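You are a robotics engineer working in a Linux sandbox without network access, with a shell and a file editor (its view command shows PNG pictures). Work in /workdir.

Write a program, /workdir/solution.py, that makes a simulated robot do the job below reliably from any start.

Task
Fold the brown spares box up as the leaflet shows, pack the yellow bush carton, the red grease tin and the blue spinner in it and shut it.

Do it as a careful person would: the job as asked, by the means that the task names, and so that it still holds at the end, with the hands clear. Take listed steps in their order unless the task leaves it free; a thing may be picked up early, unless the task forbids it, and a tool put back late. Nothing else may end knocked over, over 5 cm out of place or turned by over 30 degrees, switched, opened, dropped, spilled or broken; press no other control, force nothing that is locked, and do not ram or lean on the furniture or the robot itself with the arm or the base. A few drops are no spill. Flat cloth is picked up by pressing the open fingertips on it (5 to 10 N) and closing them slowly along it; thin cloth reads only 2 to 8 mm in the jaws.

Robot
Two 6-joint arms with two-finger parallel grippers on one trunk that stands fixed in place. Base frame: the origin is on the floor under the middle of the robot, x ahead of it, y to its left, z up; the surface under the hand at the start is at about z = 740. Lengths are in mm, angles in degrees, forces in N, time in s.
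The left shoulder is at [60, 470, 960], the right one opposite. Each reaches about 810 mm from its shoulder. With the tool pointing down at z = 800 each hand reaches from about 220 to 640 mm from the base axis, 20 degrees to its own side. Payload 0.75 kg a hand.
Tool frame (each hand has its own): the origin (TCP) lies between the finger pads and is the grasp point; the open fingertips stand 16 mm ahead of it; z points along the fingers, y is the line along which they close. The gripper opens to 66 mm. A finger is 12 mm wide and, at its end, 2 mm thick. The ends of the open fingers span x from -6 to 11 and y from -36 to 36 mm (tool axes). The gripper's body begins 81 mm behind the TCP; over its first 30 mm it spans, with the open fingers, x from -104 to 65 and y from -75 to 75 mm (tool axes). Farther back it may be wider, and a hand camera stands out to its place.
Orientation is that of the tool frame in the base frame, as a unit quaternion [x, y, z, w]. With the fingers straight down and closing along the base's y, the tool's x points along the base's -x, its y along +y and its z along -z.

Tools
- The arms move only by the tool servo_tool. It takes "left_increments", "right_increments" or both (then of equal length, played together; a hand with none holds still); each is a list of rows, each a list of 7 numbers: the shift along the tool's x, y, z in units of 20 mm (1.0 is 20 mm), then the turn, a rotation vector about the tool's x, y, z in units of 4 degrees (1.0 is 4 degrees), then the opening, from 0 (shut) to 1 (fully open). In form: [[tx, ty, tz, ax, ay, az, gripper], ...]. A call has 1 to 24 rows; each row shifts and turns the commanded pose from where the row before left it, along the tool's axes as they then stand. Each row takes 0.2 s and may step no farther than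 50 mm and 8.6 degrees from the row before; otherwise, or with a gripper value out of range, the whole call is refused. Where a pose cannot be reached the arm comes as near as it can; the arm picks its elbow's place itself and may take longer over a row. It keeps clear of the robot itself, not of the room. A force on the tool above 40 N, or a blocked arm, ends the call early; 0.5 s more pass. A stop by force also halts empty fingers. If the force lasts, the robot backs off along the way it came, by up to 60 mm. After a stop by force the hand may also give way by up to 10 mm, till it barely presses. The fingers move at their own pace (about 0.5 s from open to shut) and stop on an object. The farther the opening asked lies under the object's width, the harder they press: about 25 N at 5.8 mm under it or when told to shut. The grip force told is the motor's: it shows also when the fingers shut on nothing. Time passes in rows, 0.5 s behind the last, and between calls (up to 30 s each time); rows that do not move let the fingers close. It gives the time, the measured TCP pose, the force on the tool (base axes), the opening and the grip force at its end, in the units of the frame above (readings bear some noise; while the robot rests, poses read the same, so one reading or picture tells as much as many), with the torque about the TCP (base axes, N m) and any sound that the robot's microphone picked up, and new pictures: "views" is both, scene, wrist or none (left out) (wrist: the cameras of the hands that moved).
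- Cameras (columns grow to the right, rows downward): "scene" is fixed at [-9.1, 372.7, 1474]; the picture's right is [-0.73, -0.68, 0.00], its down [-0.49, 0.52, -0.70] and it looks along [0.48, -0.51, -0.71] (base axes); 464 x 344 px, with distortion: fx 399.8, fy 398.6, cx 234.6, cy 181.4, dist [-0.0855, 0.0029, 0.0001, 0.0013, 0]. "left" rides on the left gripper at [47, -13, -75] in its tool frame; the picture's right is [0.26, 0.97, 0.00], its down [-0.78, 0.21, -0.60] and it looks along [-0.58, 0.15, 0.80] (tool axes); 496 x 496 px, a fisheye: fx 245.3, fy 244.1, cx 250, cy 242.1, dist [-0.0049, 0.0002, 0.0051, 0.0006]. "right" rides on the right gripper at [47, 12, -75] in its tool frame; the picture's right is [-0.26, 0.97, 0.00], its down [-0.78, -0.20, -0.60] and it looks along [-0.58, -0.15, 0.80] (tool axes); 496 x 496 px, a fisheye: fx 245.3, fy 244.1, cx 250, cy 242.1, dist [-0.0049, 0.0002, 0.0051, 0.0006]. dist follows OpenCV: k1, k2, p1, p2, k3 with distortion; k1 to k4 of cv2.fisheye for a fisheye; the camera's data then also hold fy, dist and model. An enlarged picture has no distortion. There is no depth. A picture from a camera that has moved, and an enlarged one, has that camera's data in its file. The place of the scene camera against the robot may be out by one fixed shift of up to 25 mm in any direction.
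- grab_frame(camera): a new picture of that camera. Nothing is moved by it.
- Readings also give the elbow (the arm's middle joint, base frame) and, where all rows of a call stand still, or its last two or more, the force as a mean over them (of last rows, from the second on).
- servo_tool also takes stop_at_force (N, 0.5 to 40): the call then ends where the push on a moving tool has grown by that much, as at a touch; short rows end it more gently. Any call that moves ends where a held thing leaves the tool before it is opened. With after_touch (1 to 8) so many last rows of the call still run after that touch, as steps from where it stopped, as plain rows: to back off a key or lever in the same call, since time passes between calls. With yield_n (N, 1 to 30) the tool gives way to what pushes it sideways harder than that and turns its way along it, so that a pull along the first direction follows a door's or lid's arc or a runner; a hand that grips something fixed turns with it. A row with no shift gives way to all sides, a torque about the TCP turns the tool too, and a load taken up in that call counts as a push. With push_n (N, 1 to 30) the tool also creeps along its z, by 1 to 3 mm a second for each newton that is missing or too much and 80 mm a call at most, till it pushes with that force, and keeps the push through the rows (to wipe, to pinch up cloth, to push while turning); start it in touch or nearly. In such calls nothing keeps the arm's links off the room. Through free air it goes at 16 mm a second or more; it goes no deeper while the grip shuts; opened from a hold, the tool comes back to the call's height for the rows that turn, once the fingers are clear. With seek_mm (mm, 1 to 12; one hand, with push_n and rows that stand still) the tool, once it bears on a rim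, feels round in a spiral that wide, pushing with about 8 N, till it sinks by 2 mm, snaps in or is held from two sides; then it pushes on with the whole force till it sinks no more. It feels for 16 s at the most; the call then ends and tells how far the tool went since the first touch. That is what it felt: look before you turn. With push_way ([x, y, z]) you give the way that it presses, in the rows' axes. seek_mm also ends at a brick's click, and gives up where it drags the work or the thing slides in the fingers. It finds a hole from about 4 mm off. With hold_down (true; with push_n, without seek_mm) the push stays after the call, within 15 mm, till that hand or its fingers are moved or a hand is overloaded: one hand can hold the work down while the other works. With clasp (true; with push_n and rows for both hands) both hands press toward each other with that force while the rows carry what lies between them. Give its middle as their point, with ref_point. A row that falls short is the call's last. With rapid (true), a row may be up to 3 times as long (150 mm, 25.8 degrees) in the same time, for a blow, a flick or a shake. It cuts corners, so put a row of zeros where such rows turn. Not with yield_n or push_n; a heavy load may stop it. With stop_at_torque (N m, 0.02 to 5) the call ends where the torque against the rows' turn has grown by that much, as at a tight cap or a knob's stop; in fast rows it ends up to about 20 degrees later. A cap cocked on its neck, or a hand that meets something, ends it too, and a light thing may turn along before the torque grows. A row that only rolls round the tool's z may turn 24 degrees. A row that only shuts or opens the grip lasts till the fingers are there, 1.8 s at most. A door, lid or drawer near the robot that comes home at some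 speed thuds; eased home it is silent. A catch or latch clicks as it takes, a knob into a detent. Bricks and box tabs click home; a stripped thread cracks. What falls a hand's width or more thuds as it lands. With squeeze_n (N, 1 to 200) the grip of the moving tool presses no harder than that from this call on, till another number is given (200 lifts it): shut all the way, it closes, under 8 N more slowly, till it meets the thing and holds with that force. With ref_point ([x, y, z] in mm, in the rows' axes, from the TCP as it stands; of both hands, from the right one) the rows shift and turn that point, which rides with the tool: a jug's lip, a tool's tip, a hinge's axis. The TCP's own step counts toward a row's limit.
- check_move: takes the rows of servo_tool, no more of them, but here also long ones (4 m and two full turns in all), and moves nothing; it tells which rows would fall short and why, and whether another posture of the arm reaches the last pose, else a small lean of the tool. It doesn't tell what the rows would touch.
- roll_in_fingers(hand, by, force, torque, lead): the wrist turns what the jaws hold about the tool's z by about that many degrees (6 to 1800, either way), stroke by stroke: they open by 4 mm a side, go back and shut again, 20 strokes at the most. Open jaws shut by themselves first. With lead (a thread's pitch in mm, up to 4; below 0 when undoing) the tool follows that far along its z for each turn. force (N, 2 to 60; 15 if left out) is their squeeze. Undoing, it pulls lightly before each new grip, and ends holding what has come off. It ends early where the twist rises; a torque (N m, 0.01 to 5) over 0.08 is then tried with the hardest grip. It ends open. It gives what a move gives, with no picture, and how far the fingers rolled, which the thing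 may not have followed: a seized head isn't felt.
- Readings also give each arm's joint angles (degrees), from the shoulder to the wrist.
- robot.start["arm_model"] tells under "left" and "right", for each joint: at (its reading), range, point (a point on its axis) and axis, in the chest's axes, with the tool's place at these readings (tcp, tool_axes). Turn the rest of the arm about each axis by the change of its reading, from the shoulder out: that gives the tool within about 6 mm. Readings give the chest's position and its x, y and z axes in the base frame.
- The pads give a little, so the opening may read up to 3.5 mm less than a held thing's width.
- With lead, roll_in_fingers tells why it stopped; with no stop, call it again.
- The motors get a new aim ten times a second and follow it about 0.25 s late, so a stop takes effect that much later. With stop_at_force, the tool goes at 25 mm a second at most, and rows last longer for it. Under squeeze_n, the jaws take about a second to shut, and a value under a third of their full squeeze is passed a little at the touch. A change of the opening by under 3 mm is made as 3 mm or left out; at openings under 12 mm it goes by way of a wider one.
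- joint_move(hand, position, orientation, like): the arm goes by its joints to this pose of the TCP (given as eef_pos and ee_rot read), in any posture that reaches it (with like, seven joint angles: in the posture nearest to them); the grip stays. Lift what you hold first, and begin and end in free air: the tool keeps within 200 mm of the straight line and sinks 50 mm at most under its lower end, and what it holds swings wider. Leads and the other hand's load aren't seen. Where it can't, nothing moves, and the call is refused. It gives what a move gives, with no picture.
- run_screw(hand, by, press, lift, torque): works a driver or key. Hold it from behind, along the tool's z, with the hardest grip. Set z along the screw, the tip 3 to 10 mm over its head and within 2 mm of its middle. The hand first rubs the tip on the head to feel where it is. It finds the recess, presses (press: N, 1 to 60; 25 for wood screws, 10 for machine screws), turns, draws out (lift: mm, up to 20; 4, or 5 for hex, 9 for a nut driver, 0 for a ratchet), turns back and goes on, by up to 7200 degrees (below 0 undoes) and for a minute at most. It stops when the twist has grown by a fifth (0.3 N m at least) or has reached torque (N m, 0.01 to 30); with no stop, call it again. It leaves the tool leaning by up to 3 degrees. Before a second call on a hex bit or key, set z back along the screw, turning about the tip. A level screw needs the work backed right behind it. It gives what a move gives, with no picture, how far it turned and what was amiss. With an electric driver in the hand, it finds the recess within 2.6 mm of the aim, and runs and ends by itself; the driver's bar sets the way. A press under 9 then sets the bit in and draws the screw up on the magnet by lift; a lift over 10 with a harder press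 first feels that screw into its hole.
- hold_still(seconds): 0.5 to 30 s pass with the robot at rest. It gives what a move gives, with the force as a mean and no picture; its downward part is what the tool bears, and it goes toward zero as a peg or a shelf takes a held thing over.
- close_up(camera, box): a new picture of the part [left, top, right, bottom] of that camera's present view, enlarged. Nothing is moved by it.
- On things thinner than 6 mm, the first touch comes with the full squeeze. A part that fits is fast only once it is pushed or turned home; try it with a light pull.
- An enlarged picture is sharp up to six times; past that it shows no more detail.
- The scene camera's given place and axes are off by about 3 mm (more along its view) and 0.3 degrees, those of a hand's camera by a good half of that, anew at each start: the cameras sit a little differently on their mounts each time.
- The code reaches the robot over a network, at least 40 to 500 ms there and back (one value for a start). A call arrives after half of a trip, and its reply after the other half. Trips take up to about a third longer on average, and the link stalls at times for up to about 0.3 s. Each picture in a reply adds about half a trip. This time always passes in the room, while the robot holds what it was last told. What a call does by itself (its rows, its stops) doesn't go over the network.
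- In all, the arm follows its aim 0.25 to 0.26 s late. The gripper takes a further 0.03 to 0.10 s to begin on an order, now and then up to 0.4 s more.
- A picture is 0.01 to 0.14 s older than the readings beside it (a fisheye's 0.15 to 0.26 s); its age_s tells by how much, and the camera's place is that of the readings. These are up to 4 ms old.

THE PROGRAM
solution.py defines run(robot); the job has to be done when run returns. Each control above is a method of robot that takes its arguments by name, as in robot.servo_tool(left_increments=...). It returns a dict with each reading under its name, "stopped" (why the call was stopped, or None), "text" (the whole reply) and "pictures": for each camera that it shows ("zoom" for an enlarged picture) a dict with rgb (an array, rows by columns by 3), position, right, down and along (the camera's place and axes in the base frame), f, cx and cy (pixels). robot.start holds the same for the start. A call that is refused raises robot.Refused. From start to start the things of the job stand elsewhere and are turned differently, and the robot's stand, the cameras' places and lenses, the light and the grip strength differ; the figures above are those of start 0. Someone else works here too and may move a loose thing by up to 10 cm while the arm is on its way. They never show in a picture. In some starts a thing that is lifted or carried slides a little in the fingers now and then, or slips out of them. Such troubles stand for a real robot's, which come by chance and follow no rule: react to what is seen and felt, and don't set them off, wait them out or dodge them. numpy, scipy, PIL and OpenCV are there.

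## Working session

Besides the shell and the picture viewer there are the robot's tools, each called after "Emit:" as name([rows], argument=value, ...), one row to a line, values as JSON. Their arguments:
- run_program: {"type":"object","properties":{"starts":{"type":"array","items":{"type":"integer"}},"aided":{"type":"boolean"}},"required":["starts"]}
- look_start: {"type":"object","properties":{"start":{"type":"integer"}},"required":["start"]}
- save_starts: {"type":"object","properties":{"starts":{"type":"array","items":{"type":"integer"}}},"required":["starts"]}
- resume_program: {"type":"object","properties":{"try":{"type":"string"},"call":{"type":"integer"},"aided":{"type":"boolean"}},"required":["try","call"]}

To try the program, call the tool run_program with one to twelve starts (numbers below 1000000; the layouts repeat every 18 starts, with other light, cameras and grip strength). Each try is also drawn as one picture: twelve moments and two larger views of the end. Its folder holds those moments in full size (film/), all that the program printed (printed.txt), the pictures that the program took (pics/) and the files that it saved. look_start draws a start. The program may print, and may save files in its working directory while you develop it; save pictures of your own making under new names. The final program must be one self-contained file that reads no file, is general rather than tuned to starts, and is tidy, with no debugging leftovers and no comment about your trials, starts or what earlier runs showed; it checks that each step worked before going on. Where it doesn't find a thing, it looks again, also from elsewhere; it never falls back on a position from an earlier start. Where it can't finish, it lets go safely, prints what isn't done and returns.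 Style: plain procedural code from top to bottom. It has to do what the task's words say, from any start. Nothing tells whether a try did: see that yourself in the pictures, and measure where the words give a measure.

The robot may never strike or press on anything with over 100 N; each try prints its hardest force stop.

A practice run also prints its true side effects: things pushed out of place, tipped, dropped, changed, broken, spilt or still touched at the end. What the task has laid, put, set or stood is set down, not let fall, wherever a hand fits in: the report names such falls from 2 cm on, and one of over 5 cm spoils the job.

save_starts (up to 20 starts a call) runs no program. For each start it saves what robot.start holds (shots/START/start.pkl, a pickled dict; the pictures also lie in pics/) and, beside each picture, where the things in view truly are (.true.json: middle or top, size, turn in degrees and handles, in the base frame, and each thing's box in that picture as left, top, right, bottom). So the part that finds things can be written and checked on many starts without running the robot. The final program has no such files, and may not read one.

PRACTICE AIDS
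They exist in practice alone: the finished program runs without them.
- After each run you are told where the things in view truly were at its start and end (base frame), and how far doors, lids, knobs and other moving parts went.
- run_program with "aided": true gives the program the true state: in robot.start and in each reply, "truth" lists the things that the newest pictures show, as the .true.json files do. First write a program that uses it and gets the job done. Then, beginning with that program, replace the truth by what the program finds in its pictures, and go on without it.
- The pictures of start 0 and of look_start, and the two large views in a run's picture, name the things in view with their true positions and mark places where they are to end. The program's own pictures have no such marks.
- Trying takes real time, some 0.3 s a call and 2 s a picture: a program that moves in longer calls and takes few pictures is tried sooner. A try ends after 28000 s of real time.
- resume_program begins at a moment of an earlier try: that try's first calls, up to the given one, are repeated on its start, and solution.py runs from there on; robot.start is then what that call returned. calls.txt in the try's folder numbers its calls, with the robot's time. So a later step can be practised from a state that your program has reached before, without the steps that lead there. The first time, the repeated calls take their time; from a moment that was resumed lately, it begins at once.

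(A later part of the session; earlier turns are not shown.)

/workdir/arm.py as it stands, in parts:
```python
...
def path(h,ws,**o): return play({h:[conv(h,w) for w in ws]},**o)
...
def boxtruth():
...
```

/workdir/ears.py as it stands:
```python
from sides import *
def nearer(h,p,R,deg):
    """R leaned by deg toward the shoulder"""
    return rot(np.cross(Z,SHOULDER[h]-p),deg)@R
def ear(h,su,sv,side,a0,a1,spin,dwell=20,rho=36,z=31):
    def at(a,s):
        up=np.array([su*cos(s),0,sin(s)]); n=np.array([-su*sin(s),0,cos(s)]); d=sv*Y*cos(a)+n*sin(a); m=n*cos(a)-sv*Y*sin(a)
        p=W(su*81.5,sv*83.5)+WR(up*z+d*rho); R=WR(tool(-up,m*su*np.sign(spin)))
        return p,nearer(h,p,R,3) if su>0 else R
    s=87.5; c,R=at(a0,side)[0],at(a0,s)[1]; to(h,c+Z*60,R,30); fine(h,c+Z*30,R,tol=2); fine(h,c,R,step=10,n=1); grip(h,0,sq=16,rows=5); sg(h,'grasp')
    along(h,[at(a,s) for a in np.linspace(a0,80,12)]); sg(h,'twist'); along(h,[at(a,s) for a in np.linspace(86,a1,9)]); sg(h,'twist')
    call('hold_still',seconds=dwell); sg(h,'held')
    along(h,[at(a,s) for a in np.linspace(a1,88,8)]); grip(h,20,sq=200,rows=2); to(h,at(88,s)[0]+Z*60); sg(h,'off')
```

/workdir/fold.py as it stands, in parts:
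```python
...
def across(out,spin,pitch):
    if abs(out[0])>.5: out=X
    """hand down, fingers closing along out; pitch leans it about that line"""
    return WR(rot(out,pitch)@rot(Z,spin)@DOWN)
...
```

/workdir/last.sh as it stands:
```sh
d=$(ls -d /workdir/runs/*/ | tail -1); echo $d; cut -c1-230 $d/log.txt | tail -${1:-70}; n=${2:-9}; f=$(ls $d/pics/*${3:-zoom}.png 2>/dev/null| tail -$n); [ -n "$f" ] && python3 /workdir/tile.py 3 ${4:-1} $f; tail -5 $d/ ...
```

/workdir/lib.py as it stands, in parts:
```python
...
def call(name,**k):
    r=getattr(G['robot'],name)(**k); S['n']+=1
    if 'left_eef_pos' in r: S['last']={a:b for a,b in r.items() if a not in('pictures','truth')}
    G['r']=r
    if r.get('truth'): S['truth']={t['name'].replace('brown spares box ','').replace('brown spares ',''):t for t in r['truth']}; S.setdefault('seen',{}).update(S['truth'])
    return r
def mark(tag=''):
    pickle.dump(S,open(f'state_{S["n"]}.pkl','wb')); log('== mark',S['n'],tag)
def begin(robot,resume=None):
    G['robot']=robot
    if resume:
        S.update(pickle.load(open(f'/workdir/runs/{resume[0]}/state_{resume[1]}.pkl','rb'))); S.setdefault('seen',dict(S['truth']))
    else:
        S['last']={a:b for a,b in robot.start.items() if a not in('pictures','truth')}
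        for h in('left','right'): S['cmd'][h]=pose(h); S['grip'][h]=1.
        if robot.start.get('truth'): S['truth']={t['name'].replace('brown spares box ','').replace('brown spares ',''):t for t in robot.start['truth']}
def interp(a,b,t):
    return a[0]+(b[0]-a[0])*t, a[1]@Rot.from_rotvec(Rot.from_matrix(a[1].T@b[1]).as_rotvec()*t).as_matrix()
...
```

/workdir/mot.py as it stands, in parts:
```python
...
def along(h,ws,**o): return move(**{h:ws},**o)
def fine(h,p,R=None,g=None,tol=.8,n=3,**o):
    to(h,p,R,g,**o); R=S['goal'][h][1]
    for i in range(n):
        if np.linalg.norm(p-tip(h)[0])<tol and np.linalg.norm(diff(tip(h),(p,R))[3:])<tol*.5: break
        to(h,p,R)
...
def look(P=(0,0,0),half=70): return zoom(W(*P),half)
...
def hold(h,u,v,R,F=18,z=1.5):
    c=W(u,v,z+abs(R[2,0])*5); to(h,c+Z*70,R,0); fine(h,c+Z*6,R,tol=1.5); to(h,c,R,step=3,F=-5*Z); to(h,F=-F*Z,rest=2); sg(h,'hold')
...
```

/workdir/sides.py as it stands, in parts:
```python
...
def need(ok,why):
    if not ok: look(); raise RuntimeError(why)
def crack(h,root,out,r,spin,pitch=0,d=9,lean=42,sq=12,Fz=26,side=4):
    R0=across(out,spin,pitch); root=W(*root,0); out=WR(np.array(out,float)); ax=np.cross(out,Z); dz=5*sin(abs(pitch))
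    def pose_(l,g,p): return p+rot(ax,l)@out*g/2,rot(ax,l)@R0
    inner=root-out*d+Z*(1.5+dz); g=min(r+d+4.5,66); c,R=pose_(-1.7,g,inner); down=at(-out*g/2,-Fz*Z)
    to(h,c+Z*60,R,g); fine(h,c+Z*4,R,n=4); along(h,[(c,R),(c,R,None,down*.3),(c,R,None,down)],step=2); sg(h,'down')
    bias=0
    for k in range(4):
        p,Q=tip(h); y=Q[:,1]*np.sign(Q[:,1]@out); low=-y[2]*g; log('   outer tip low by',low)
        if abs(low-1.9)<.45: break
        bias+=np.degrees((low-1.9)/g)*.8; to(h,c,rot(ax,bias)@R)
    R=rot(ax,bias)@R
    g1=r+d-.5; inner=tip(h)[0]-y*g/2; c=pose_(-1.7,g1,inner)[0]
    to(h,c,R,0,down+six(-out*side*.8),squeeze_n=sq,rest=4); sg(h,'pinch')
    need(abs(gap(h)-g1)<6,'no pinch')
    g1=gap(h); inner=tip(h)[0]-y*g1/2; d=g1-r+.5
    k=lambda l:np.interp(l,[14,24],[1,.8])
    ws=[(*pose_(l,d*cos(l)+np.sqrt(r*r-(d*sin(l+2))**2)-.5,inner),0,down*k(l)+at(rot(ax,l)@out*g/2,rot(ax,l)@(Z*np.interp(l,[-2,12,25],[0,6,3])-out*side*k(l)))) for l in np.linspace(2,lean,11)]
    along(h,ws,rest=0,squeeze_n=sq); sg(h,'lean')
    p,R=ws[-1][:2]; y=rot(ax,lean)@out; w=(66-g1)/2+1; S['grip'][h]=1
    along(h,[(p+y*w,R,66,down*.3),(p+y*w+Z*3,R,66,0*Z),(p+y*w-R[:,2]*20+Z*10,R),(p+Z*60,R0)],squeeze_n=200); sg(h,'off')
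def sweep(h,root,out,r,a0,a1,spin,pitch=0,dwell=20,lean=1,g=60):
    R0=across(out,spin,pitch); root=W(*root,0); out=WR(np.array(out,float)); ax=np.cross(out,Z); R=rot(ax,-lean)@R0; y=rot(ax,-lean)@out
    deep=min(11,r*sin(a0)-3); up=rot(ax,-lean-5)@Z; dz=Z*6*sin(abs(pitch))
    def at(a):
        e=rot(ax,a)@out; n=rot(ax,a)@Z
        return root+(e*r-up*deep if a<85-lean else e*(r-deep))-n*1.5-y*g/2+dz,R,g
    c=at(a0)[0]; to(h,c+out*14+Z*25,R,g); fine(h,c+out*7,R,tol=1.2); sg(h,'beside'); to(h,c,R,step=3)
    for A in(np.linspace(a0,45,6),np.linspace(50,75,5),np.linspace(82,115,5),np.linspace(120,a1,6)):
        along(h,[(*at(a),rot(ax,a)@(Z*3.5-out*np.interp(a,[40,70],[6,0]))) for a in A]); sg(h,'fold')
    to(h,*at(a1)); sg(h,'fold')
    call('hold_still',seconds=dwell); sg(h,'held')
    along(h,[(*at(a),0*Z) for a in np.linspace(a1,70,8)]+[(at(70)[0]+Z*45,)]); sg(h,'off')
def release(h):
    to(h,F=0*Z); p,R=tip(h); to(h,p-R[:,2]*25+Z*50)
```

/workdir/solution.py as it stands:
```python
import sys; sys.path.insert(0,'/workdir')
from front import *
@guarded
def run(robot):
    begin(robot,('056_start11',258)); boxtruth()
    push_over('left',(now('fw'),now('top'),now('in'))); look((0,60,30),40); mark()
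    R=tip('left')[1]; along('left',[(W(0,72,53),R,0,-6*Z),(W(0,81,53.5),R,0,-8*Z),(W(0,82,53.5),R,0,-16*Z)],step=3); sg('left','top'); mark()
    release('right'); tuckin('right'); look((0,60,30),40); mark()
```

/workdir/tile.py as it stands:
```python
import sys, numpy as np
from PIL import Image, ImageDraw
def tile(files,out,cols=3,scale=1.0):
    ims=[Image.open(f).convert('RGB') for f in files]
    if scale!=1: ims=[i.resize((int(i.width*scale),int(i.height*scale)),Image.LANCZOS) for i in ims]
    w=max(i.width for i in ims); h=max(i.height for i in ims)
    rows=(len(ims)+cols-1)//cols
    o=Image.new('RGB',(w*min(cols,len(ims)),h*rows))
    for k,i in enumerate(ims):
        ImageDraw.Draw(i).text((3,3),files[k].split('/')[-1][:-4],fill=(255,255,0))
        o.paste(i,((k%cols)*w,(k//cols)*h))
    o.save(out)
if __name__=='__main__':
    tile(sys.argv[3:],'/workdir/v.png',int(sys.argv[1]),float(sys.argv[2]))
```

```bash
cd /workdir && cat runs/040_start11/solution.py runs/043_start11/solution.py runs/044_start11/solution.py runs/045_start11/solution.py; cut -c1-200 runs/043_start11/log.txt
```

```text
import sys; sys.path.insert(0,'/workdir')
from sides import *
@guarded
def run(robot):
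    begin(robot,('030_start11',131))
    hold('left',45,50,WR(rot(X,-35)@DOWN),18); mark()
    crack('right',(-81.5,-45),-X,50.8,-90,pitch=8); mark(); need(now('sN')>10,'flat'); boxtruth()
    sweep('right',(-81.5,-45),-X,50.8,now('sN'),147,-90,pitch=8); look(); mark()
    to('right',W(0,-150,150)); release('left'); boxtruth()
    hold('left',-35,50,WR(rot(X,-30)@DOWN),18); mark()
    crack('right',(81.5,-55),X,50.8,90,pitch=22); mark(); need(now('sF')>10,'flat'); boxtruth()
    sweep('right',(81.5,-55),X,50.8,now('sF'),147,90,pitch=22); look(); mark()
import sys; sys.path.insert(0,'/workdir')
from sides import *
@guarded
def run(robot):
    begin(robot,('042_start11',166))
    crack('right',(81.5,-55),X,50.8,90,pitch=22); mark(); need(now('sF')>10,'flat'); boxtruth()
    sweep('right',(81.5,-55),X,50.8,now('sF'),143,90,pitch=22); look(); mark()
import sys; sys.path.insert(0,'/workdir')
from ears import *
@guarded
def run(robot):
    begin(robot,('043_start11',189))
    to('right',W(0,-200,150),WR(DOWN)); release('left'); to('left',W(0,200,150),WR(DOWN)); boxtruth()
    hold('right',0,-55,WR(rot(X,35)@DOWN),12); mark()
    ear('left',-1,1,now('sN'),now('eNF'),143,90); look(); mark(); boxtruth()
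    ear('left',1,1,now('sF'),now('eFF'),143,-90); look(); mark()
import sys; sys.path.insert(0,'/workdir')
from ears import *
@guarded
def run(robot):
    begin(robot,('044_start11',200))
    ear('left',-1,1,now('sN'),-12,143,90); look(); mark(); boxtruth()
    ear('left',1,1,now('sF'),-1,143,-90); look(); mark()
170 down r [104.2 -55.7   2.3] err [-0.4 -0.7 -0.1] [-0.   0.3 -0.3] F [-8. -5. 23.] g 62.6 0.1 | box[-0. -0.  0.] y-1 t0 eNF=-12 sN=87
   outer tip low by 2.2190849596684896
171 pinch r [101.9 -55.6   2.3] err [ 0.2 -0.1 -0.2] [-0.2  0.2 -0.1] F [14.  9. 20.] g 57.8 10.6 | box[-0. -0.  0.] y-1 t0 eNF=-12 sN=87
172 lean r [101.1 -55.8   6.5] err [-0.6 -0.3 -0.4] [-0.3  1.1 -0.2] F [20. 12. 14.] g 57.4 11.8 | box[-0. -0.  0.] y-1 t0 sF=10 eNF=-12 sN=87
173 lean r [ 99.6 -57.2  10.8] err [-1.1 -1.7 -0.4] [-1.3  1.1  0.9] F [21. 14. 13.] g 55.5 10.3 | box[-0. -1.  0.] y-1 t0 sF=20 eNF=-12 sN=87
174 lean r [ 96.4 -57.5  16.1] err [-1.7 -2.  -0.5] [-1.9  1.4  0.2] F [15. 13. 16.] g 54.6 7.9 | box[-1. -1.  0.] y-1 t0 sF=33 eNF=-12 sN=87
175 lean r [ 77.2 -54.    3.7] err [-17.9   1.4 -16.9] [-2.4  1.6  2.2] F [-4. -3. 12.] g 0.0 19.2 | box[-0. -1.  0.] y-1 t0 sF=12 eNB=-12 eNF=-12 sN=87
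176 open r [101.6 -54.8  27.8] err [-1.6 -0.8  0.8] [-0.6  0.2  0.2] F [-1. -2. -3.] g 66.0 0.0 | box[-1. -1.  0.] y-1 t0 sF=12 eNF=-12 sN=87
177 off r [ 77.4 -52.9  65.4] err [0.3 1.1 1.7] [ 0.1  0.  -0.3] F [-12. -10.   1.] g 66.0 0.1 | box[-0. -1.  0.] y-1 t0 sF=12 eNB=-12 eNF=-12 sN=87
== mark 177 
180 beside r [106.9 -54.2   4.6] err [-0.7  0.8  0.3] [-0.3  0.3  0.1] F [10.  8. -6.] g 60.0 0.1 | box[ 0. -0.  0.] y-1 t0 sF=12 eNF=-12 sN=87
182 fold r [ 83.8 -60.4  27.3] err [-3.8 -5.4 -2.4] [-1.2  1.6 -0. ] F [21.  9. -6.] g 61.2 2.8 | box[-5. -2.  0.] y-4 t0 sF=37 eNF=-12 sN=87
183 fold r [ 66.1 -59.5  42.9] err [ 0.8 -4.5 -0.6] [-0.7  0.8 -0.5] F [18. 10. -7.] g 60.6 1.3 | box[-5. -2.  0.] y-4 t0 sF=64 eNB=-12 eNF=-12 sN=87
184 fold r [ 37.3 -58.   47.3] err [ 2.6 -3.   5. ] [-0.1  0.6 -0.3] F [15.  8. -0.] g 60.6 1.2 | box[-5. -2.  0.] y-4 t0 sF=98 eNB=-12 eNF=-12 sN=87
185 fold r [ 17.9 -56.2  33.9] err [-0.2 -1.2  4.1] [-0.   0.2  0.2] F [10.  7.  2.] g 60.2 0.7 | box[-5. -2.  0.] y-4 t0 sF=131 eNB=-12 eNF=-12 sN=87
186 fold r [ 16.1 -55.8  31.3] err [-2.  -0.8  1.5] [-0.   0.6  0.1] F [ 2. -2.  9.] g 60.2 0.4 | box[-5. -2.  0.] y-4 t0 eFB=-1 eFF=-1 sF=135 eNB=-12 eNF=-12 sN=87
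187 held r [ 15.2 -55.6  30.1] err [-2.9 -0.6  0.3] [-0.4  0.6  0.1] F [ 1. -2.  8.] g 60.1 0.3 | box[-5. -2.  0.] y-4 t0 eFB=-6 eFF=-6 sF=138 eNB=-12 eNF=-12 sN=87
188 off r [ 71.9 -54.8  88.8] err [2.4 0.2 1.7] [-0.1  0.1 -0.3] F [ 5.  3. -6.] g 60.0 0.0 | box[-5. -2.  0.] y-4 t0 sF=82 eNB=-12 eNF=-12 sN=87
== mark 189 
```

```bash
cd /workdir && python3 - <<'E'
s=open('sides.py').read()
a=s.index('def sweep'); b=s.index('def release')
s=s[:a]+'''def sweep(h,root,out,r,a0,a1,spin,pitch=0,dwell=20,lean=1,g=60):
    R0=across(out,spin,pitch); root=W(*root,0); out=WR(np.array(out,float)); ax=np.cross(out,Z); R=rot(ax,-lean)@R0; y=rot(ax,-lean)@out
    deep=min(11,r*sin(a0)-3); up=rot(ax,-lean-5)@Z; dz=Z*6*sin(abs(pitch))
    def at(a):
        e=rot(ax,a)@out; n=rot(ax,a)@Z
        return root+(e*r-up*deep if a<85-lean else e*(r-deep))-n*1.5-y*g/2+dz,R,g
    c=at(a0)[0]; to(h,c+out*14+Z*25,R,g); fine(h,c+out*7,R,tol=1.2); to(h,c,R,step=3); sg(h,'beside')
    A=np.linspace(a0,a1,int((a1-a0)/6)+2)
    along(h,[(*at(a),rot(ax,a)@(Z*3-out*np.interp(a,[25,55],[4,0]))) for a in A]); sg(h,'fold')
    if dwell:
        to(h,*at(a1)); sg(h,'fold'); call('hold_still',seconds=dwell); sg(h,'held')
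    along(h,[(*at(a),0*Z) for a in np.linspace(a1,70,8)]+[(at(70)[0]+Z*45,)]); sg(h,'off')
'''+s[b:]
s+='''def side(su):
    name,root,spin,pitch,spot,tilt=('sF',(81.5,-55),90,22,(-35,50),30) if su>0 else('sN',(-81.5,-45),-90,8,(45,50),35)
    hold('left',*spot,WR(rot(X,-tilt)@DOWN),16); boxtruth()
    crack('right',root,su*X,50.8,spin,pitch=pitch); boxtruth(); need(now(name)>8,'flat')
    sweep('right',root,su*X,50.8,now(name),120,spin,pitch=pitch,dwell=0); boxtruth(); mark(); a1=150
    for k in range(3):
        sweep('right',root,su*X,50.8,now(name),a1,spin,pitch=pitch); boxtruth(); log('rest',now(name))
        if now(name)>88.8: break
        a1+=(91-now(name))/.6
    to('right',W(0,-150,150)); release('left'); boxtruth(); mark()
'''
open('sides.py','w').write(s)
E
cat > solution.py <<'E'
import sys; sys.path.insert(0,'/workdir')
from front import *
@guarded
def run(robot):
    begin(robot,('030_start11',131)); boxtruth()
    side(-1); side(1); look()
E
```

```text
(no output)
```

Emit:
resume_program(try="030_start11", call=131, aided=true)

```text
start 11: the program ran to its end; ended at 433 s after 59 calls; force stops 0; side effects: spares box is still touched; picture: runs/058_start11/film.png
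truly, at the start (base frame, mm): brown spares box middle [402.0, -103.0, 749.0], turned -180.0 degrees; yellow bush carton middle [435.0, 186.0, 758.0], turned -17.0 degrees; brown spares box inside top [402.0, -105.0, 751.0], turned -180.0 degrees; red grease tin middle [329.0, 254.0, 755.0], turned -84.0 degrees; blue spinner middle [360.0, 171.0, 758.0], turned -111.0 degrees; brown spares box right side middle [295.0, -103.0, 749.0], turned to -0.0 degrees (shut 90.0, open 0.0); black work board middle [402.0, -150.0, 744.0], turned -90.0 degrees; brown spares box right front ear middle [295.0, 9.0, 749.0], turned to -0.0 degrees (shut 90.0, open 0.0); brown spares box front wall middle [402.0, 9.0, 749.0], turned to -0.0 degrees (shut 90.0, open 0.0); brown spares box right back ear middle [295.0, -215.0, 749.0], turned to 0.0 degrees (shut 90.0, open 0.0); brown spares box back wall middle [402.0, -216.0, 749.0], turned to -0.0 degrees (shut 90.0, open 0.0); brown spares box wall top middle [402.0, 38.0, 749.0], turned to 0.0 degrees (shut 90.0, open 0.0); brown spares box left side middle [509.0, -103.0, 749.0], turned to -0.0 degrees (shut 90.0, open 0.0); brown spares box inner wall middle [402.0, 66.0, 749.0], turned to 0.0 degrees (shut 90.0, open 0.0); brown spares box left front ear middle [509.0, 9.0, 749.0], turned to -0.0 degrees (shut 90.0, open 0.0); purple plug middle [493.0, 341.0, 746.0], turned 90.0 degrees
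truly, at the end (base frame, mm): brown spares box middle [392.0, -5.0, 749.0], turned 180.0 degrees; yellow bush carton middle [296.0, 446.0, 750.0], turned -90.0 degrees; brown spares box inside top [392.0, -6.0, 751.0], turned 180.0 degrees; red grease tin middle [298.0, 371.0, 750.0], turned -82.0 degrees; blue spinner middle [298.0, 290.0, 750.0], turned -110.0 degrees; brown spares box front wall middle [392.0, 108.0, 749.0], turned to 0.1 degrees (shut 90.0, open 0.0); brown spares box right side middle [312.0, -4.0, 775.0], turned to 92.8 degrees (shut 90.0, open 0.0); brown spares box right front ear middle [296.0, 104.0, 776.0], turned to -33.8 degrees (shut 90.0, open 0.0); brown spares box wall top middle [393.0, 137.0, 750.0], turned to -0.0 degrees (shut 90.0, open 0.0); brown spares box left back ear middle [498.0, -117.0, 750.0], turned to 0.3 degrees (shut 90.0, open 0.0); brown spares box left side middle [499.0, -5.0, 749.0], turned to 0.1 degrees (shut 90.0, open 0.0); brown spares box inner wall middle [393.0, 165.0, 750.0], turned to -0.0 degrees (shut 90.0, open 0.0); brown spares box back wall middle [391.0, -117.0, 749.0], turned to 0.0 degrees (shut 90.0, open 0.0); brown spares box left front ear middle [500.0, 107.0, 749.0], turned to 0.0 degrees (shut 90.0, open 0.0); black work board middle [402.0, -149.0, 744.0], turned -90.0 degrees; brown spares box right back ear middle [295.0, -111.0, 776.0], turned to -33.8 degrees (shut 90.0, open 0.0)
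truly, parts that move: brown spares box right side turns from 90 (shut) to 0 (open) degrees: -0 at the start, -0 to 155.5 on the way, 92.8 at the end; brown spares box right front ear turns from 90 (shut) to 0 (open) degrees: -0 at the start, -61.4 to -0 on the way, -33.8 at the end; brown spares box front wall turns from 90 (shut) to 0 (open) degrees: -0 at the start, -0 to 0.1 on the way, 0.1 at the end; brown spares box right back ear turns from 90 (shut) to 0 (open) degrees: 0 at the start, -61.3 to 0 on the way, -33.8 at the end; brown spares box back wall turns from 90 (shut) to 0 (open) degrees: -0 at the start, -0 to 0.1 on the way, 0 at the end; brown spares box wall top turns from 90 (shut) to 0 (open) degrees: 0 at the start, 0 to 0 on the way, -0 at the end; brown spares box left side turns from 90 (shut) to 0 (open) degrees: -0 at the start, -0 to 0.5 on the way, 0.1 at the end; brown spares box inner wall turns from 90 (shut) to 0 (open) degrees: 0 at the start, 0 to 0 on the way, -0 at the end
```

```bash
cd /workdir && ./last.sh 70
```

```text
/workdir/runs/058_start11/
135 hold l [44.5 51.2  2.5] err [-0.   0.1  0.2] [-0.  -0.1 -0.2] F [ 6. -6. 12.] g 0.0 19.3 | box[-1. -0.  0.] y0 t0 
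140 down r [-105.7  -46.8    1.6] err [-1.1 -1.8  0.4] [-0.6  0.   1. ] F [ 4.  6. 17.] g 66.0 0.0 | box[-0.  1.  0.] y0 t0 
   outer tip low by 1.8490318421786585
141 pinch r [-103.5  -48.2    1.6] err [-0.3 -2.  -0. ] [-0.7 -0.   1. ] F [ 4. 11. 19.] g 60.3 9.9 | box[-0.  1.  0.] y0 t0 
142 lean r [-85.7 -47.8  13.6] err [ 9.  -0.1 -8.1] [-0.5 -2.2 -2.4] F [-7. -3. 12.] g 30.8 0.0 | box[-0.  1.  0.] y0 t0 sN=13
143 off r [-95.4 -46.9  83.4] err [-0.7  0.8  1.7] [ 0.2 -0.1  0.2] F [ 8. 11. -2.] g 66.0 0.0 | box[-0.  1.  0.] y0 t0 sN=13
148 beside r [-102.6  -44.     3. ] err [-2.1  1.   0.1] [-0.1  0.1  0.1] F [ -6. -10.   2.] g 60.1 0.2 | box[-0.  0.  0.] y0 t0 sN=13
149 fold r [-32.1 -43.6  39.4] err [-0.6  1.4  0.3] [ 0.  -0.1  0.1] F [-11. -11.   4.] g 60.6 1.6 | box[-0.  0.  0.] y0 t0 sN=120
150 off r [-71.1 -44.   88.4] err [-1.7  1.   3. ] [ 0.  -0.1  0.1] F [ 0.  1. -7.] g 60.0 0.0 | box[-0.  0.  0.] y0 t0 sN=62
== mark 150 
156 beside r [-78.  -44.7  35.7] err [-2.2  0.3  1.3] [-0.1  0.2  0.1] F [-6. -9.  2.] g 60.1 0.7 | box[-0.  0.  0.] y0 t0 sN=62
157 fold r [-21.7 -44.   26.5] err [-3.9  1.   4. ] [0.  0.  0.8] F [-12. -13.  12.] g 61.0 3.0 | box[-0.  0.  0.] y0 t0 eNB=-14 eNF=-14 sN=142
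158 fold r [-20.  -43.5  24.9] err [-2.2  1.5  2.3] [ 0.1 -0.   0.7] F [-15. -14.  12.] g 61.4 3.3 | box[1. 0. 0.] y0 t0 eNB=-23 eNF=-23 sN=145
159 held r [-18.1 -42.9  23.8] err [-0.3  2.1  1.2] [ 0.3 -0.   0.5] F [-10. -10.  11.] g 61.2 3.0 | box[1. 1. 0.] y0 t0 eNB=-31 eNF=-31 sN=148
160 off r [-70.6 -43.5  85.3] err [-1.5  1.5  2.7] [-0.1 -0.1  0.2] F [ 1.  0. -7.] g 60.0 0.1 | box[1. 1. 0.] y0 t0 eNB=-15 eNF=-15 sN=88
rest 88.1
165 beside r [-55.6 -46.3  40.6] err [-1.3 -1.3 -0.5] [-0.4  0.3  0. ] F [-6. -8.  2.] g 60.1 0.2 | box[-0.  0.  0.] y0 t0 eNB=-15 eNF=-15 sN=88
166 fold r [-18.  -44.6  24.2] err [-1.9  0.4  4.6] [0.2 0.2 0.8] F [-13. -14.  14.] g 61.0 3.0 | box[1. 0. 0.] y0 t0 eNB=-32 eNF=-32 sN=148
167 fold r [-16.3 -44.6  22. ] err [-0.2  0.4  2.4] [0.1 0.1 0.6] F [ -8. -10.  12.] g 61.0 3.1 | box[1. 0. 0.] y0 t0 eNB=-46 eNF=-46 sN=152
168 held r [-14.8 -44.1  19.6] err [ 1.4  0.9 -0.1] [ 0.2 -0.1  0.4] F [-6. -7.  9.] g 60.7 1.8 | box[1. 1. 0.] y0 t0 eNB=-61 eNF=-61 sN=156
169 off r [-70.1 -45.3  84. ] err [-1.  -0.3  1.4] [-0.  -0.1 -0.4] F [ 1.  1. -6.] g 60.0 0.0 | box[1. 1. 0.] y0 t0 eNB=-34 eNF=-34 sN=93
rest 92.9
== mark 172 
178 hold l [-35.3  49.2   2.3] err [-0.1  0.2 -0. ] [ 0.  0. -0.] F [ 6. -6. 12.] g 0.0 18.8 | box[-0.  0.  0.] y0 t0 eNB=-34 eNF=-34 sN=93
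186 down r [103.  -54.8   2.4] err [-1.6  0.2 -0. ] [-0.1 -0.  -0. ] F [-5. -3. 24.] g 63.0 0.1 | box[-0.  0.  0.] y0 t0 eNF=-34 sN=93
   outer tip low by 1.9079246081585595
187 pinch r [100.4 -54.8   2.7] err [-0.1 -0.   0.2] [-0.2 -0.1  0. ] F [12.  8. 21.] g 58.6 13.3 | box[-0.  0.  0.] y0 t0 eNF=-34 sN=93
188 lean r [ 73.2 -53.3   4.5] err [-18.9   1.4 -17.9] [-2.   2.7  3. ] F [-2. -4. 12.] g 0.0 0.3 | box[-2. -1.  0.] y0 t0 eNF=-34 sN=93
189 off r [ 91.9 -56.   82.7] err [-0.1 -1.2  0.3] [-0.1  0.1 -0.1] F [-15. -10.  -1.] g 66.0 0.1 | box[-2. -1.  0.] y0 t0 eNB=-34 eNF=-34 sN=93
EXC RuntimeError('flat') ['run:6', 'side:41', 'need:3']
```

```bash
cd /workdir && python3 - <<'E'
s=open('sides.py').read()
s=s.replace("""    along(h,ws,rest=0,squeeze_n=sq); sg(h,'lean')
    p,R=ws[-1][:2]; y=rot(ax,lean)@out;""","""    for w in ws:
        along(h,[w],rest=0); sg(h,'lean')
        if gap(h)<r-4: break
    p,R=w[:2]; y=R[:,1]*np.sign(R[:,1]@out);""")
open('sides.py','w').write(s)
E
cat > solution.py <<'E'
import sys; sys.path.insert(0,'/workdir')
from front import *
@guarded
def run(robot):
    begin(robot,('058_start11',172)); boxtruth()
    hold('left',-35,50,WR(rot(X,-30)@DOWN),16); boxtruth(); mark()
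    for k in range(2): crack('right',(81.5,-55),X,50.8,90,pitch=22); boxtruth(); mark()
E
```

```text
(no output)
```

Emit:
resume_program(try="058_start11", call=172, aided=true)

```text
start 11: the program ran to its end; ended at 438 s after 24 calls; force stops 1, the hardest at 40 N; side effects: spares box is still touched; picture: runs/059_start11/film.png
truly, at the start (base frame, mm): brown spares box middle [402.0, -103.0, 749.0], turned -180.0 degrees; yellow bush carton middle [435.0, 186.0, 758.0], turned -17.0 degrees; brown spares box inside top [402.0, -105.0, 751.0], turned -180.0 degrees; red grease tin middle [329.0, 254.0, 755.0], turned -84.0 degrees; blue spinner middle [360.0, 171.0, 758.0], turned -111.0 degrees; brown spares box right side middle [295.0, -103.0, 749.0], turned to -0.0 degrees (shut 90.0, open 0.0); black work board middle [402.0, -150.0, 744.0], turned -90.0 degrees; brown spares box right front ear middle [295.0, 9.0, 749.0], turned to -0.0 degrees (shut 90.0, open 0.0); brown spares box front wall middle [402.0, 9.0, 749.0], turned to -0.0 degrees (shut 90.0, open 0.0); brown spares box right back ear middle [295.0, -215.0, 749.0], turned to 0.0 degrees (shut 90.0, open 0.0); brown spares box back wall middle [402.0, -216.0, 749.0], turned to -0.0 degrees (shut 90.0, open 0.0); brown spares box wall top middle [402.0, 38.0, 749.0], turned to 0.0 degrees (shut 90.0, open 0.0); brown spares box left side middle [509.0, -103.0, 749.0], turned to -0.0 degrees (shut 90.0, open 0.0); brown spares box inner wall middle [402.0, 66.0, 749.0], turned to 0.0 degrees (shut 90.0, open 0.0); brown spares box left front ear middle [509.0, 9.0, 749.0], turned to -0.0 degrees (shut 90.0, open 0.0); purple plug middle [493.0, 341.0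, 746.0], turned 90.0 degrees
truly, at the end (base frame, mm): brown spares box middle [391.0, -5.0, 749.0], turned 179.0 degrees; yellow bush carton middle [296.0, 446.0, 750.0], turned -90.0 degrees; brown spares box inside top [391.0, -7.0, 751.0], turned 179.0 degrees; red grease tin middle [298.0, 371.0, 750.0], turned -82.0 degrees; blue spinner middle [298.0, 290.0, 750.0], turned -110.0 degrees; brown spares box left back ear middle [497.0, -118.0, 753.0], turned to 0.1 degrees (shut 90.0, open 0.0); brown spares box front wall middle [393.0, 107.0, 749.0], turned to 0.0 degrees (shut 90.0, open 0.0); brown spares box left side middle [498.0, -6.0, 753.0], turned to 9.0 degrees (shut 90.0, open 0.0); brown spares box right side middle [311.0, -4.0, 775.0], turned to 92.9 degrees (shut 90.0, open 0.0); brown spares box right front ear middle [296.0, 104.0, 776.0], turned to -33.8 degrees (shut 90.0, open 0.0); brown spares box wall top middle [393.0, 136.0, 749.0], turned to -0.0 degrees (shut 90.0, open 0.0); brown spares box back wall middle [390.0, -117.0, 749.0], turned to 0.0 degrees (shut 90.0, open 0.0); black work board middle [402.0, -149.0, 744.0], turned -90.0 degrees; brown spares box inner wall middle [393.0, 165.0, 749.0], turned to -0.0 degrees (shut 90.0, open 0.0); brown spares box left front ear middle [499.0, 106.0, 753.0], turned to 0.0 degrees (shut 90.0, open 0.0); brown spares box left lid wing middle [486.0, -229.0, 749.0], turned to 0.0 degrees (shut 90.0, open 0.0)
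truly, parts that move: brown spares box right side turns from 90 (shut) to 0 (open) degrees: -0 at the start, -0 to 155.5 on the way, 92.9 at the end; brown spares box right front ear turns from 90 (shut) to 0 (open) degrees: -0 at the start, -61.4 to -0 on the way, -33.8 at the end; brown spares box front wall turns from 90 (shut) to 0 (open) degrees: -0 at the start, -0 to -0 on the way, 0 at the end; brown spares box right back ear turns from 90 (shut) to 0 (open) degrees: 0 at the start, -61.3 to 0 on the way, -33.8 at the end; brown spares box back wall turns from 90 (shut) to 0 (open) degrees: -0 at the start, -0 to 0.1 on the way, 0 at the end; brown spares box wall top turns from 90 (shut) to 0 (open) degrees: 0 at the start, 0 to 0 on the way, -0 at the end; brown spares box left side turns from 90 (shut) to 0 (open) degrees: -0 at the start, -0 to 31.6 on the way, 9 at the end; brown spares box inner wall turns from 90 (shut) to 0 (open) degrees: 0 at the start, 0 to 0 on the way, -0 at the end
```

```bash
cd /workdir && ./last.sh 70 | sed 's/eN[BF]=-34//g'
```

```text
/workdir/runs/059_start11/
178 hold l [-34.6  49.5   2.5] err [-0.1  0.3  0.1] [-0.   0.1  0.4] F [ 4. -5. 11.] g 0.0 19.0 | box[-0.  0.  0.] y0 t0   sN=93
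== mark 178 
186 down r [105.4 -54.8   2.6] err [0.7 0.2 0.2] [ 0.1 -0.3  0.1] F [13. 10. 23.] g 62.7 0.0 | box[-0.  0.  0.] y0 t0  sN=93
   outer tip low by 1.6116854621636598
187 pinch r [101.9 -55.    2.5] err [-0.9 -0.2 -0. ] [-0.1  0.3  0.1] F [ 5.  3. 21.] g 56.2 10.5 | box[-0.  0.  0.] y0 t0  sN=93
188 lean r [101.4 -55.    4.3] err [-0.5  0.   0.1] [-0.1  0.5 -0. ] F [15. 10. 19.] g 56.0 11.8 | box[-1.  0.  0.] y0 t0 sF=4  sN=93
189 lean r [101.  -55.2   6.1] err [-0.8 -0.2 -0. ] [-0.   0.7  0. ] F [21. 14. 15.] g 55.9 12.3 | box[-1.  0.  0.] y0 t0 sF=8  sN=93
190 lean r [100.4 -55.4   8.2] err [-1.  -0.4  0.1] [-0.4  0.9 -0.1] F [21. 14. 14.] g 55.5 11.7 | box[-1.  0.  0.] y0 t0 sF=12  sN=93
191 lean r [ 99.5 -56.    9.9] err [-1.5 -1.  -0. ] [-0.5  1.2  0.2] F [22. 14. 14.] g 55.1 10.3 | box[-1.  0.  0.] y0 t0 sF=17  sN=93
192 lean r [ 98.6 -56.4  11.9] err [-1.8 -1.4  0.1] [-0.8  1.   0.3] F [21. 14. 14.] g 54.5 11.9 | box[-1.  0.  0.] y0 t0 sF=21  sN=93
193 lean r [ 97.6 -56.7  13.5] err [-2.1 -1.7 -0.2] [-1.2  1.1  0.4] F [20. 12. 13.] g 53.7 10.3 | box[-2. -1.  0.] y0 t0 sF=25  sN=93
194 lean r [ 97.1 -58.1  14.8] err [-1.7 -3.1 -0.6] [-1.9  0.7  1.2] F [17. 13. 16.] g 51.1 9.7 | box[-2. -1.  0.] y0 t0 sF=29  sN=93
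195 lean r [ 97.7 -59.2  16.2] err [-0.1 -4.2 -0.9] [-2.5  0.3  0.9] F [17. 14. 14.] g 47.9 11.1 | box[-2. -1.  0.] y-1 t0 sF=32  sN=93
   >> 196 stopped in row 1 (right hand): the force on the tool passed its limit at 40 N (the readings are from after the stop); the commanded pose is now the measured one
EXC RuntimeError('fault') ['run:7', 'crack:22', 'along:50', 'move:40', 'play:61']
```

```bash
cd /workdir && python3 - <<'E'
s=open('sides.py').read()
s=s.replace("lean=42,sq=12","lean=26,sq=11").replace("np.linspace(2,lean,11)","np.arange(2,lean+1,4)").replace("if gap(h)<r-4: break","if gap(h)<r+1: break")
s=s.replace("call('hold_still',seconds=dwell); sg(h,'held')","[call('hold_still',seconds=min(30,dwell-t)) for t in range(0,dwell,30)]; sg(h,'held')")
open('sides.py','w').write(s)
E
cat > solution.py <<'E'
import sys; sys.path.insert(0,'/workdir')
from front import *
@guarded
def run(robot):
    begin(robot,('059_start11',178)); boxtruth(); a=('right',(81.5,-55),X,50.8)
    crack(*a,90,pitch=22); boxtruth(); mark(); need(now('sF')>7,'flat')
    sweep(*a,now('sF'),120,90,pitch=22,dwell=0); boxtruth(); mark()
    for a1,d in((140,10),(140,30),(140,120),(149,20)): sweep(*a,now('sF'),a1,90,pitch=22,dwell=d); boxtruth(); mark()
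E
```

```text
(no output)
```

Emit:
resume_program(try="059_start11", call=178, aided=true)

```text
start 11: the program ran to its end; ended at 718 s after 66 calls; force stops 0; side effects: spares box is still touched; picture: runs/060_start11/film.png
truly, at the start (base frame, mm): brown spares box middle [402.0, -103.0, 749.0], turned -180.0 degrees; yellow bush carton middle [435.0, 186.0, 758.0], turned -17.0 degrees; brown spares box inside top [402.0, -105.0, 751.0], turned -180.0 degrees; red grease tin middle [329.0, 254.0, 755.0], turned -84.0 degrees; blue spinner middle [360.0, 171.0, 758.0], turned -111.0 degrees; brown spares box right side middle [295.0, -103.0, 749.0], turned to -0.0 degrees (shut 90.0, open 0.0); black work board middle [402.0, -150.0, 744.0], turned -90.0 degrees; brown spares box right front ear middle [295.0, 9.0, 749.0], turned to -0.0 degrees (shut 90.0, open 0.0); brown spares box front wall middle [402.0, 9.0, 749.0], turned to -0.0 degrees (shut 90.0, open 0.0); brown spares box right back ear middle [295.0, -215.0, 749.0], turned to 0.0 degrees (shut 90.0, open 0.0); brown spares box back wall middle [402.0, -216.0, 749.0], turned to -0.0 degrees (shut 90.0, open 0.0); brown spares box wall top middle [402.0, 38.0, 749.0], turned to 0.0 degrees (shut 90.0, open 0.0); brown spares box left side middle [509.0, -103.0, 749.0], turned to -0.0 degrees (shut 90.0, open 0.0); brown spares box inner wall middle [402.0, 66.0, 749.0], turned to 0.0 degrees (shut 90.0, open 0.0); brown spares box left front ear middle [509.0, 9.0, 749.0], turned to -0.0 degrees (shut 90.0, open 0.0); purple plug middle [493.0, 341.0, 746.0], turned 90.0 degrees
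truly, at the end (base frame, mm): brown spares box middle [374.0, -14.0, 749.0], turned 169.0 degrees; yellow bush carton middle [296.0, 446.0, 750.0], turned -90.0 degrees; brown spares box inside top [374.0, -15.0, 751.0], turned 169.0 degrees; brown spares box front wall middle [397.0, 96.0, 749.0], turned to 0.0 degrees (shut 90.0, open 0.0); brown spares box right side middle [296.0, 2.0, 775.0], turned to 92.6 degrees (shut 90.0, open 0.0); brown spares box right front ear middle [301.0, 111.0, 776.0], turned to -33.8 degrees (shut 90.0, open 0.0); brown spares box wall top middle [402.0, 125.0, 749.0], turned to -0.0 degrees (shut 90.0, open 0.0); brown spares box inner wall middle [408.0, 153.0, 749.0], turned to -0.0 degrees (shut 90.0, open 0.0); brown spares box left side middle [479.0, -35.0, 754.0], turned to 10.3 degrees (shut 90.0, open 0.0); brown spares box left back ear middle [456.0, -144.0, 754.0], turned to 0.0 degrees (shut 90.0, open 0.0); black work board middle [402.0, -149.0, 744.0], turned -90.0 degrees; brown spares box back wall middle [352.0, -124.0, 749.0], turned to 0.0 degrees (shut 90.0, open 0.0); brown spares box left front ear middle [501.0, 75.0, 754.0], turned to -0.0 degrees (shut 90.0, open 0.0); brown spares box right back ear middle [259.0, -99.0, 776.0], turned to -33.8 degrees (shut 90.0, open 0.0); brown spares box left lid wing middle [425.0, -251.0, 749.0], turned to 0.0 degrees (shut 90.0, open 0.0); brown spares box lid middle [331.0, -229.0, 749.0], turned to -0.0 degrees (shut 90.0, open 0.0)
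truly, parts that move: brown spares box right side turns from 90 (shut) to 0 (open) degrees: -0 at the start, -0 to 92.9 on the way, 92.6 at the end; brown spares box right front ear turns from 90 (shut) to 0 (open) degrees: -0 at the start, -33.9 to -0 on the way, -33.8 at the end; brown spares box front wall turns from 90 (shut) to 0 (open) degrees: -0 at the start, -0 to -0 on the way, 0 at the end; brown spares box right back ear turns from 90 (shut) to 0 (open) degrees: 0 at the start, -33.8 to 0 on the way, -33.8 at the end; brown spares box back wall turns from 90 (shut) to 0 (open) degrees: -0 at the start, -0 to 0.1 on the way, 0 at the end; brown spares box wall top turns from 90 (shut) to 0 (open) degrees: 0 at the start, 0 to 0 on the way, -0 at the end; brown spares box left side turns from 90 (shut) to 0 (open) degrees: -0 at the start, -0 to 29.9 on the way, 10.3 at the end; brown spares box inner wall turns from 90 (shut) to 0 (open) degrees: 0 at the start, 0 to 0 on the way, -0 at the end
```

```bash
cd /workdir && ./last.sh 70 | sed 's/eN[BF]=-34//g'
```

```text
/workdir/runs/060_start11/
184 down r [105.9 -55.8   2.5] err [ 1.2 -0.8  0.1] [-0.1 -0.2 -0.1] F [ 7.  6. 22.] g 62.5 0.0 | box[-0.  0.  0.] y0 t0  sN=93
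   outer tip low by 1.7314879142562452
185 pinch r [102.2 -55.5   2.1] err [-1.2  0.2 -0.4] [-0.1  0.5  0.1] F [17. 11. 22.] g 55.5 9.4 | box[-0.  0.  0.] y0 t0  sN=93
186 lean r [101.8 -55.6   4.3] err [-0.3 -0.2  0.5] [ 0.   0.5 -0.1] F [21. 15. 18.] g 55.5 9.1 | box[-0.  0.  0.] y0 t0 sF=4  sN=93
187 lean r [101.3 -55.6   6.1] err [-0.7 -0.1  0.4] [-0.2  0.7 -0.1] F [20. 14. 16.] g 55.3 9.9 | box[-1.  0.  0.] y0 t0 sF=8  sN=93
188 lean r [100.6 -56.    8.2] err [-1.1 -0.6  0.5] [-0.2  0.8 -0.1] F [21. 14. 13.] g 55.1 9.5 | box[-1.  0.  0.] y0 t0 sF=13  sN=93
189 lean r [ 99.6 -56.2  10. ] err [-1.6 -0.8  0.4] [-0.3  1.  -0.1] F [22. 15. 14.] g 54.8 8.8 | box[-1.  0.  0.] y0 t0 sF=17  sN=93
190 lean r [ 98.6 -57.2  11.9] err [-2.1 -1.8  0.5] [-0.6  1.   0.4] F [20. 13. 14.] g 54.2 10.5 | box[-1.  0.  0.] y0 t0 sF=21  sN=93
191 lean r [ 97.7 -57.3  13.4] err [-2.2 -1.8  0.3] [-1.2  1.4  0.2] F [19. 13. 14.] g 53.9 9.5 | box[-2. -1.  0.] y0 t0 sF=25  sN=93
192 lean r [ 96.5 -57.5  15.2] err [-2.6 -2.1  0.3] [-1.3  1.   0.3] F [18. 14. 16.] g 53.4 9.2 | box[-2. -1.  0.] y0 t0 sF=30  sN=93
193 off r [ 99.2 -57.8  75.5] err [ 0.1 -2.3  0.6] [ 0.   0.  -0.3] F [-14. -10.   1.] g 66.0 0.0 | box[-2. -1.  0.] y0 t0 sF=10   sN=93
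== mark 193 
199 beside r [101.3 -55.3   6.2] err [ 0.1 -0.3  1.9] [ 0.1  0.1 -0.3] F [17. 12. -7.] g 60.0 0.1 | box[-0. -0.  0.] y0 t0 sF=10  sN=93
200 fold r [ 18.5 -53.6  39.6] err [-11.7   1.4  -3.1] [-0.5  1.   0.6] F [12. 11. -6.] g 60.0 0.1 | box[-4. -2.  0.] y-2 t0 sF=10   sN=93
201 off r [ 70.7 -55.4  91.8] err [ 1.  -0.4  2.3] [-0.   0.1  0.1] F [ 6.  4. -6.] g 60.0 0.0 | box[-4. -2.  0.] y-2 t0 sF=10   sN=93
== mark 201 
207 beside r [102.3 -55.    5.7] err [1.2 0.  1.3] [ 0.2 -0.  -0.1] F [17. 11. -6.] g 60.0 0.0 | box[-0. -0.  0.] y-2 t0 sF=10  sN=93
208 fold r [  9.1 -55.7  30.9] err [-9.2 -0.7 -1.7] [-0.7  1.1  1. ] F [10.  8. -4.] g 60.0 0.0 | box[-4. -3.  0.] y-5 t0 sF=10   sN=93
209 fold r [ 11.8 -55.7  31.4] err [-6.5 -0.7 -1.2] [-0.4  0.7  0.7] F [-3. -3.  1.] g 60.0 0.0 | box[-4. -3.  0.] y-5 t0 sF=10   sN=93
210 held r [ 12.6 -55.3  31.8] err [-5.6 -0.3 -0.8] [-0.4  0.6  0.6] F [-3. -3.  1.] g 60.0 0.1 | box[-4. -3.  0.] y-5 t0 sF=10   sN=93
211 off r [ 70.8 -57.3  93. ] err [ 1.1 -2.3  4.2] [ 0.  -0.2 -0.2] F [ 1.  0. -6.] g 60.0 0.2 | box[-4. -3.  0.] y-5 t0 sF=10   sN=93
== mark 211 
216 beside r [101.2 -55.8   7.8] err [ 0.  -0.8  3.5] [-0.  -0.1  0.2] F [15. 10. -6.] g 60.0 0.0 | box[-0. -0.  0.] y-5 t0 sF=10  sN=93
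217 fold r [  7.9 -55.7  30. ] err [-10.1  -0.7  -2.9] [-0.7  0.8  0.7] F [ 9.  8. -3.] g 60.0 0.1 | box[-4. -2.  0.] y-7 t0 sF=10   sN=93
218 fold r [  9.9 -54.9  30.6] err [-8.1  0.1 -2.3] [-0.4  0.7  0.6] F [-7. -7.  4.] g 60.0 0.0 | box[-3. -2.  0.] y-7 t0 sF=10   sN=93
219 held r [ 12.1 -53.7  29.8] err [-6.   1.3 -3.1] [-0.3  0.4  0.4] F [-3. -3.  2.] g 60.0 0.1 | box[-3. -2.  0.] y-7 t0 sF=10   sN=93
220 off r [ 69.8 -57.7  92.2] err [ 0.1 -2.7  3. ] [-0.2 -0.1 -0.1] F [ 6.  6. -7.] g 60.0 0.1 | box[-3. -2.  0.] y-7 t0 sF=10   sN=93
== mark 220 
226 beside r [100.3 -55.    6.9] err [-0.8 -0.   2.5] [-0.3 -0.1  0.3] F [15. 11. -6.] g 60.0 0.6 | box[0. 0. 0.] y-7 t0 sF=10  sN=93
227 fold r [  9.9 -56.3  32.6] err [-8.4 -1.3 -0.1] [-0.3  1.1  0.7] F [6. 4. 0.] g 60.0 0.1 | box[-4. -2.  0.] y-9 t0 sF=10   sN=93
228 fold r [ 10.8 -58.   29.5] err [-7.4 -3.  -3.2] [-0.9  1.   0.5] F [-7. -8.  4.] g 60.0 0.0 | box[-4. -2.  0.] y-9 t0 sF=10   sN=93
232 held r [ 12.6 -56.7  27. ] err [-5.6 -1.7 -5.7] [-0.8  0.8  0.3] F [-0. -0.  0.] g 60.0 0.1 | box[-3. -1.  0.] y-9 t0 sF=10   sN=93
233 off r [ 70.3 -56.7  92.7] err [ 0.6 -1.7  3.8] [-0.1  0.  -0.4] F [ 3.  4. -6.] g 60.0 0.1 | box[-3. -1.  0.] y-9 t0 sF=10   sN=93
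== mark 233 
239 beside r [100.3 -54.9   6.3] err [-0.8  0.1  2. ] [-0.1  0.3 -0.4] F [14. 10. -6.] g 60.0 0.4 | box[0. 0. 0.] y-9 t0 sF=10  sN=93
241 fold r [  5.9 -57.4  24.2] err [-8.1 -2.4 -2.8] [-0.8  1.1  0.6] F [0. 1. 4.] g 60.0 0.1 | box[-3. -2.  0.] y-11 t0 sF=10   sN=93
242 fold r [  7.  -57.1  24. ] err [-7.  -2.1 -3. ] [-0.8  0.8  0.4] F [-7. -8.  4.] g 60.0 0.1 | box[-3. -2.  0.] y-11 t0 sF=10   sN=93
243 held r [  9.1 -55.8  24.2] err [-4.9 -0.8 -2.8] [-0.5  0.7  0.4] F [-3. -3.  2.] g 60.0 0.0 | box[-3. -2.  0.] y-11 t0 sF=10   sN=93
244 off r [ 69.9 -57.4  92.6] err [ 0.2 -2.4  3.7] [-0.   0.2 -0.2] F [-0.  1. -7.] g 60.0 0.0 | box[-3. -2.  0.] y-11 t0 sF=10   sN=93
== mark 244 
```

```bash
cd /workdir && python3 - <<'E'
s=open('sides.py').read()
s=s.replace("d=9,lean=26,sq=11","d=11,lean=46,sq=10").replace("if gap(h)<r+1: break","if gap(h)<r-1: break")
s=s.replace("A=np.linspace(a0,a1,int((a1-a0)/6)+2)","A=np.r_[a0,np.arange(a0,45,3),np.linspace(max(a0,45),a1,int((a1-max(a0,45))/6)+2)]").replace("np.interp(a,[25,55],[4,0])","np.interp(a,[30,60],[5,0])")
open('sides.py','w').write(s)
E
cat > solution.py <<'E'
import sys; sys.path.insert(0,'/workdir')
from front import *
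@guarded
def run(robot):
    begin(robot,('059_start11',178)); boxtruth(); a=('right',(81.5,-55),X,50.8)
    crack(*a,90,pitch=22); boxtruth(); mark(); need(now('sF')>7,'flat')
    sweep(*a,now('sF'),120,90,pitch=22,dwell=0); boxtruth(); mark(); need(now('sF')>50,'flat')
    for a1,d in((140,10),(140,30),(140,120),(149,20)): sweep(*a,now('sF'),a1,90,pitch=22,dwell=d); boxtruth(); mark()
E
```

```text
(no output)
```

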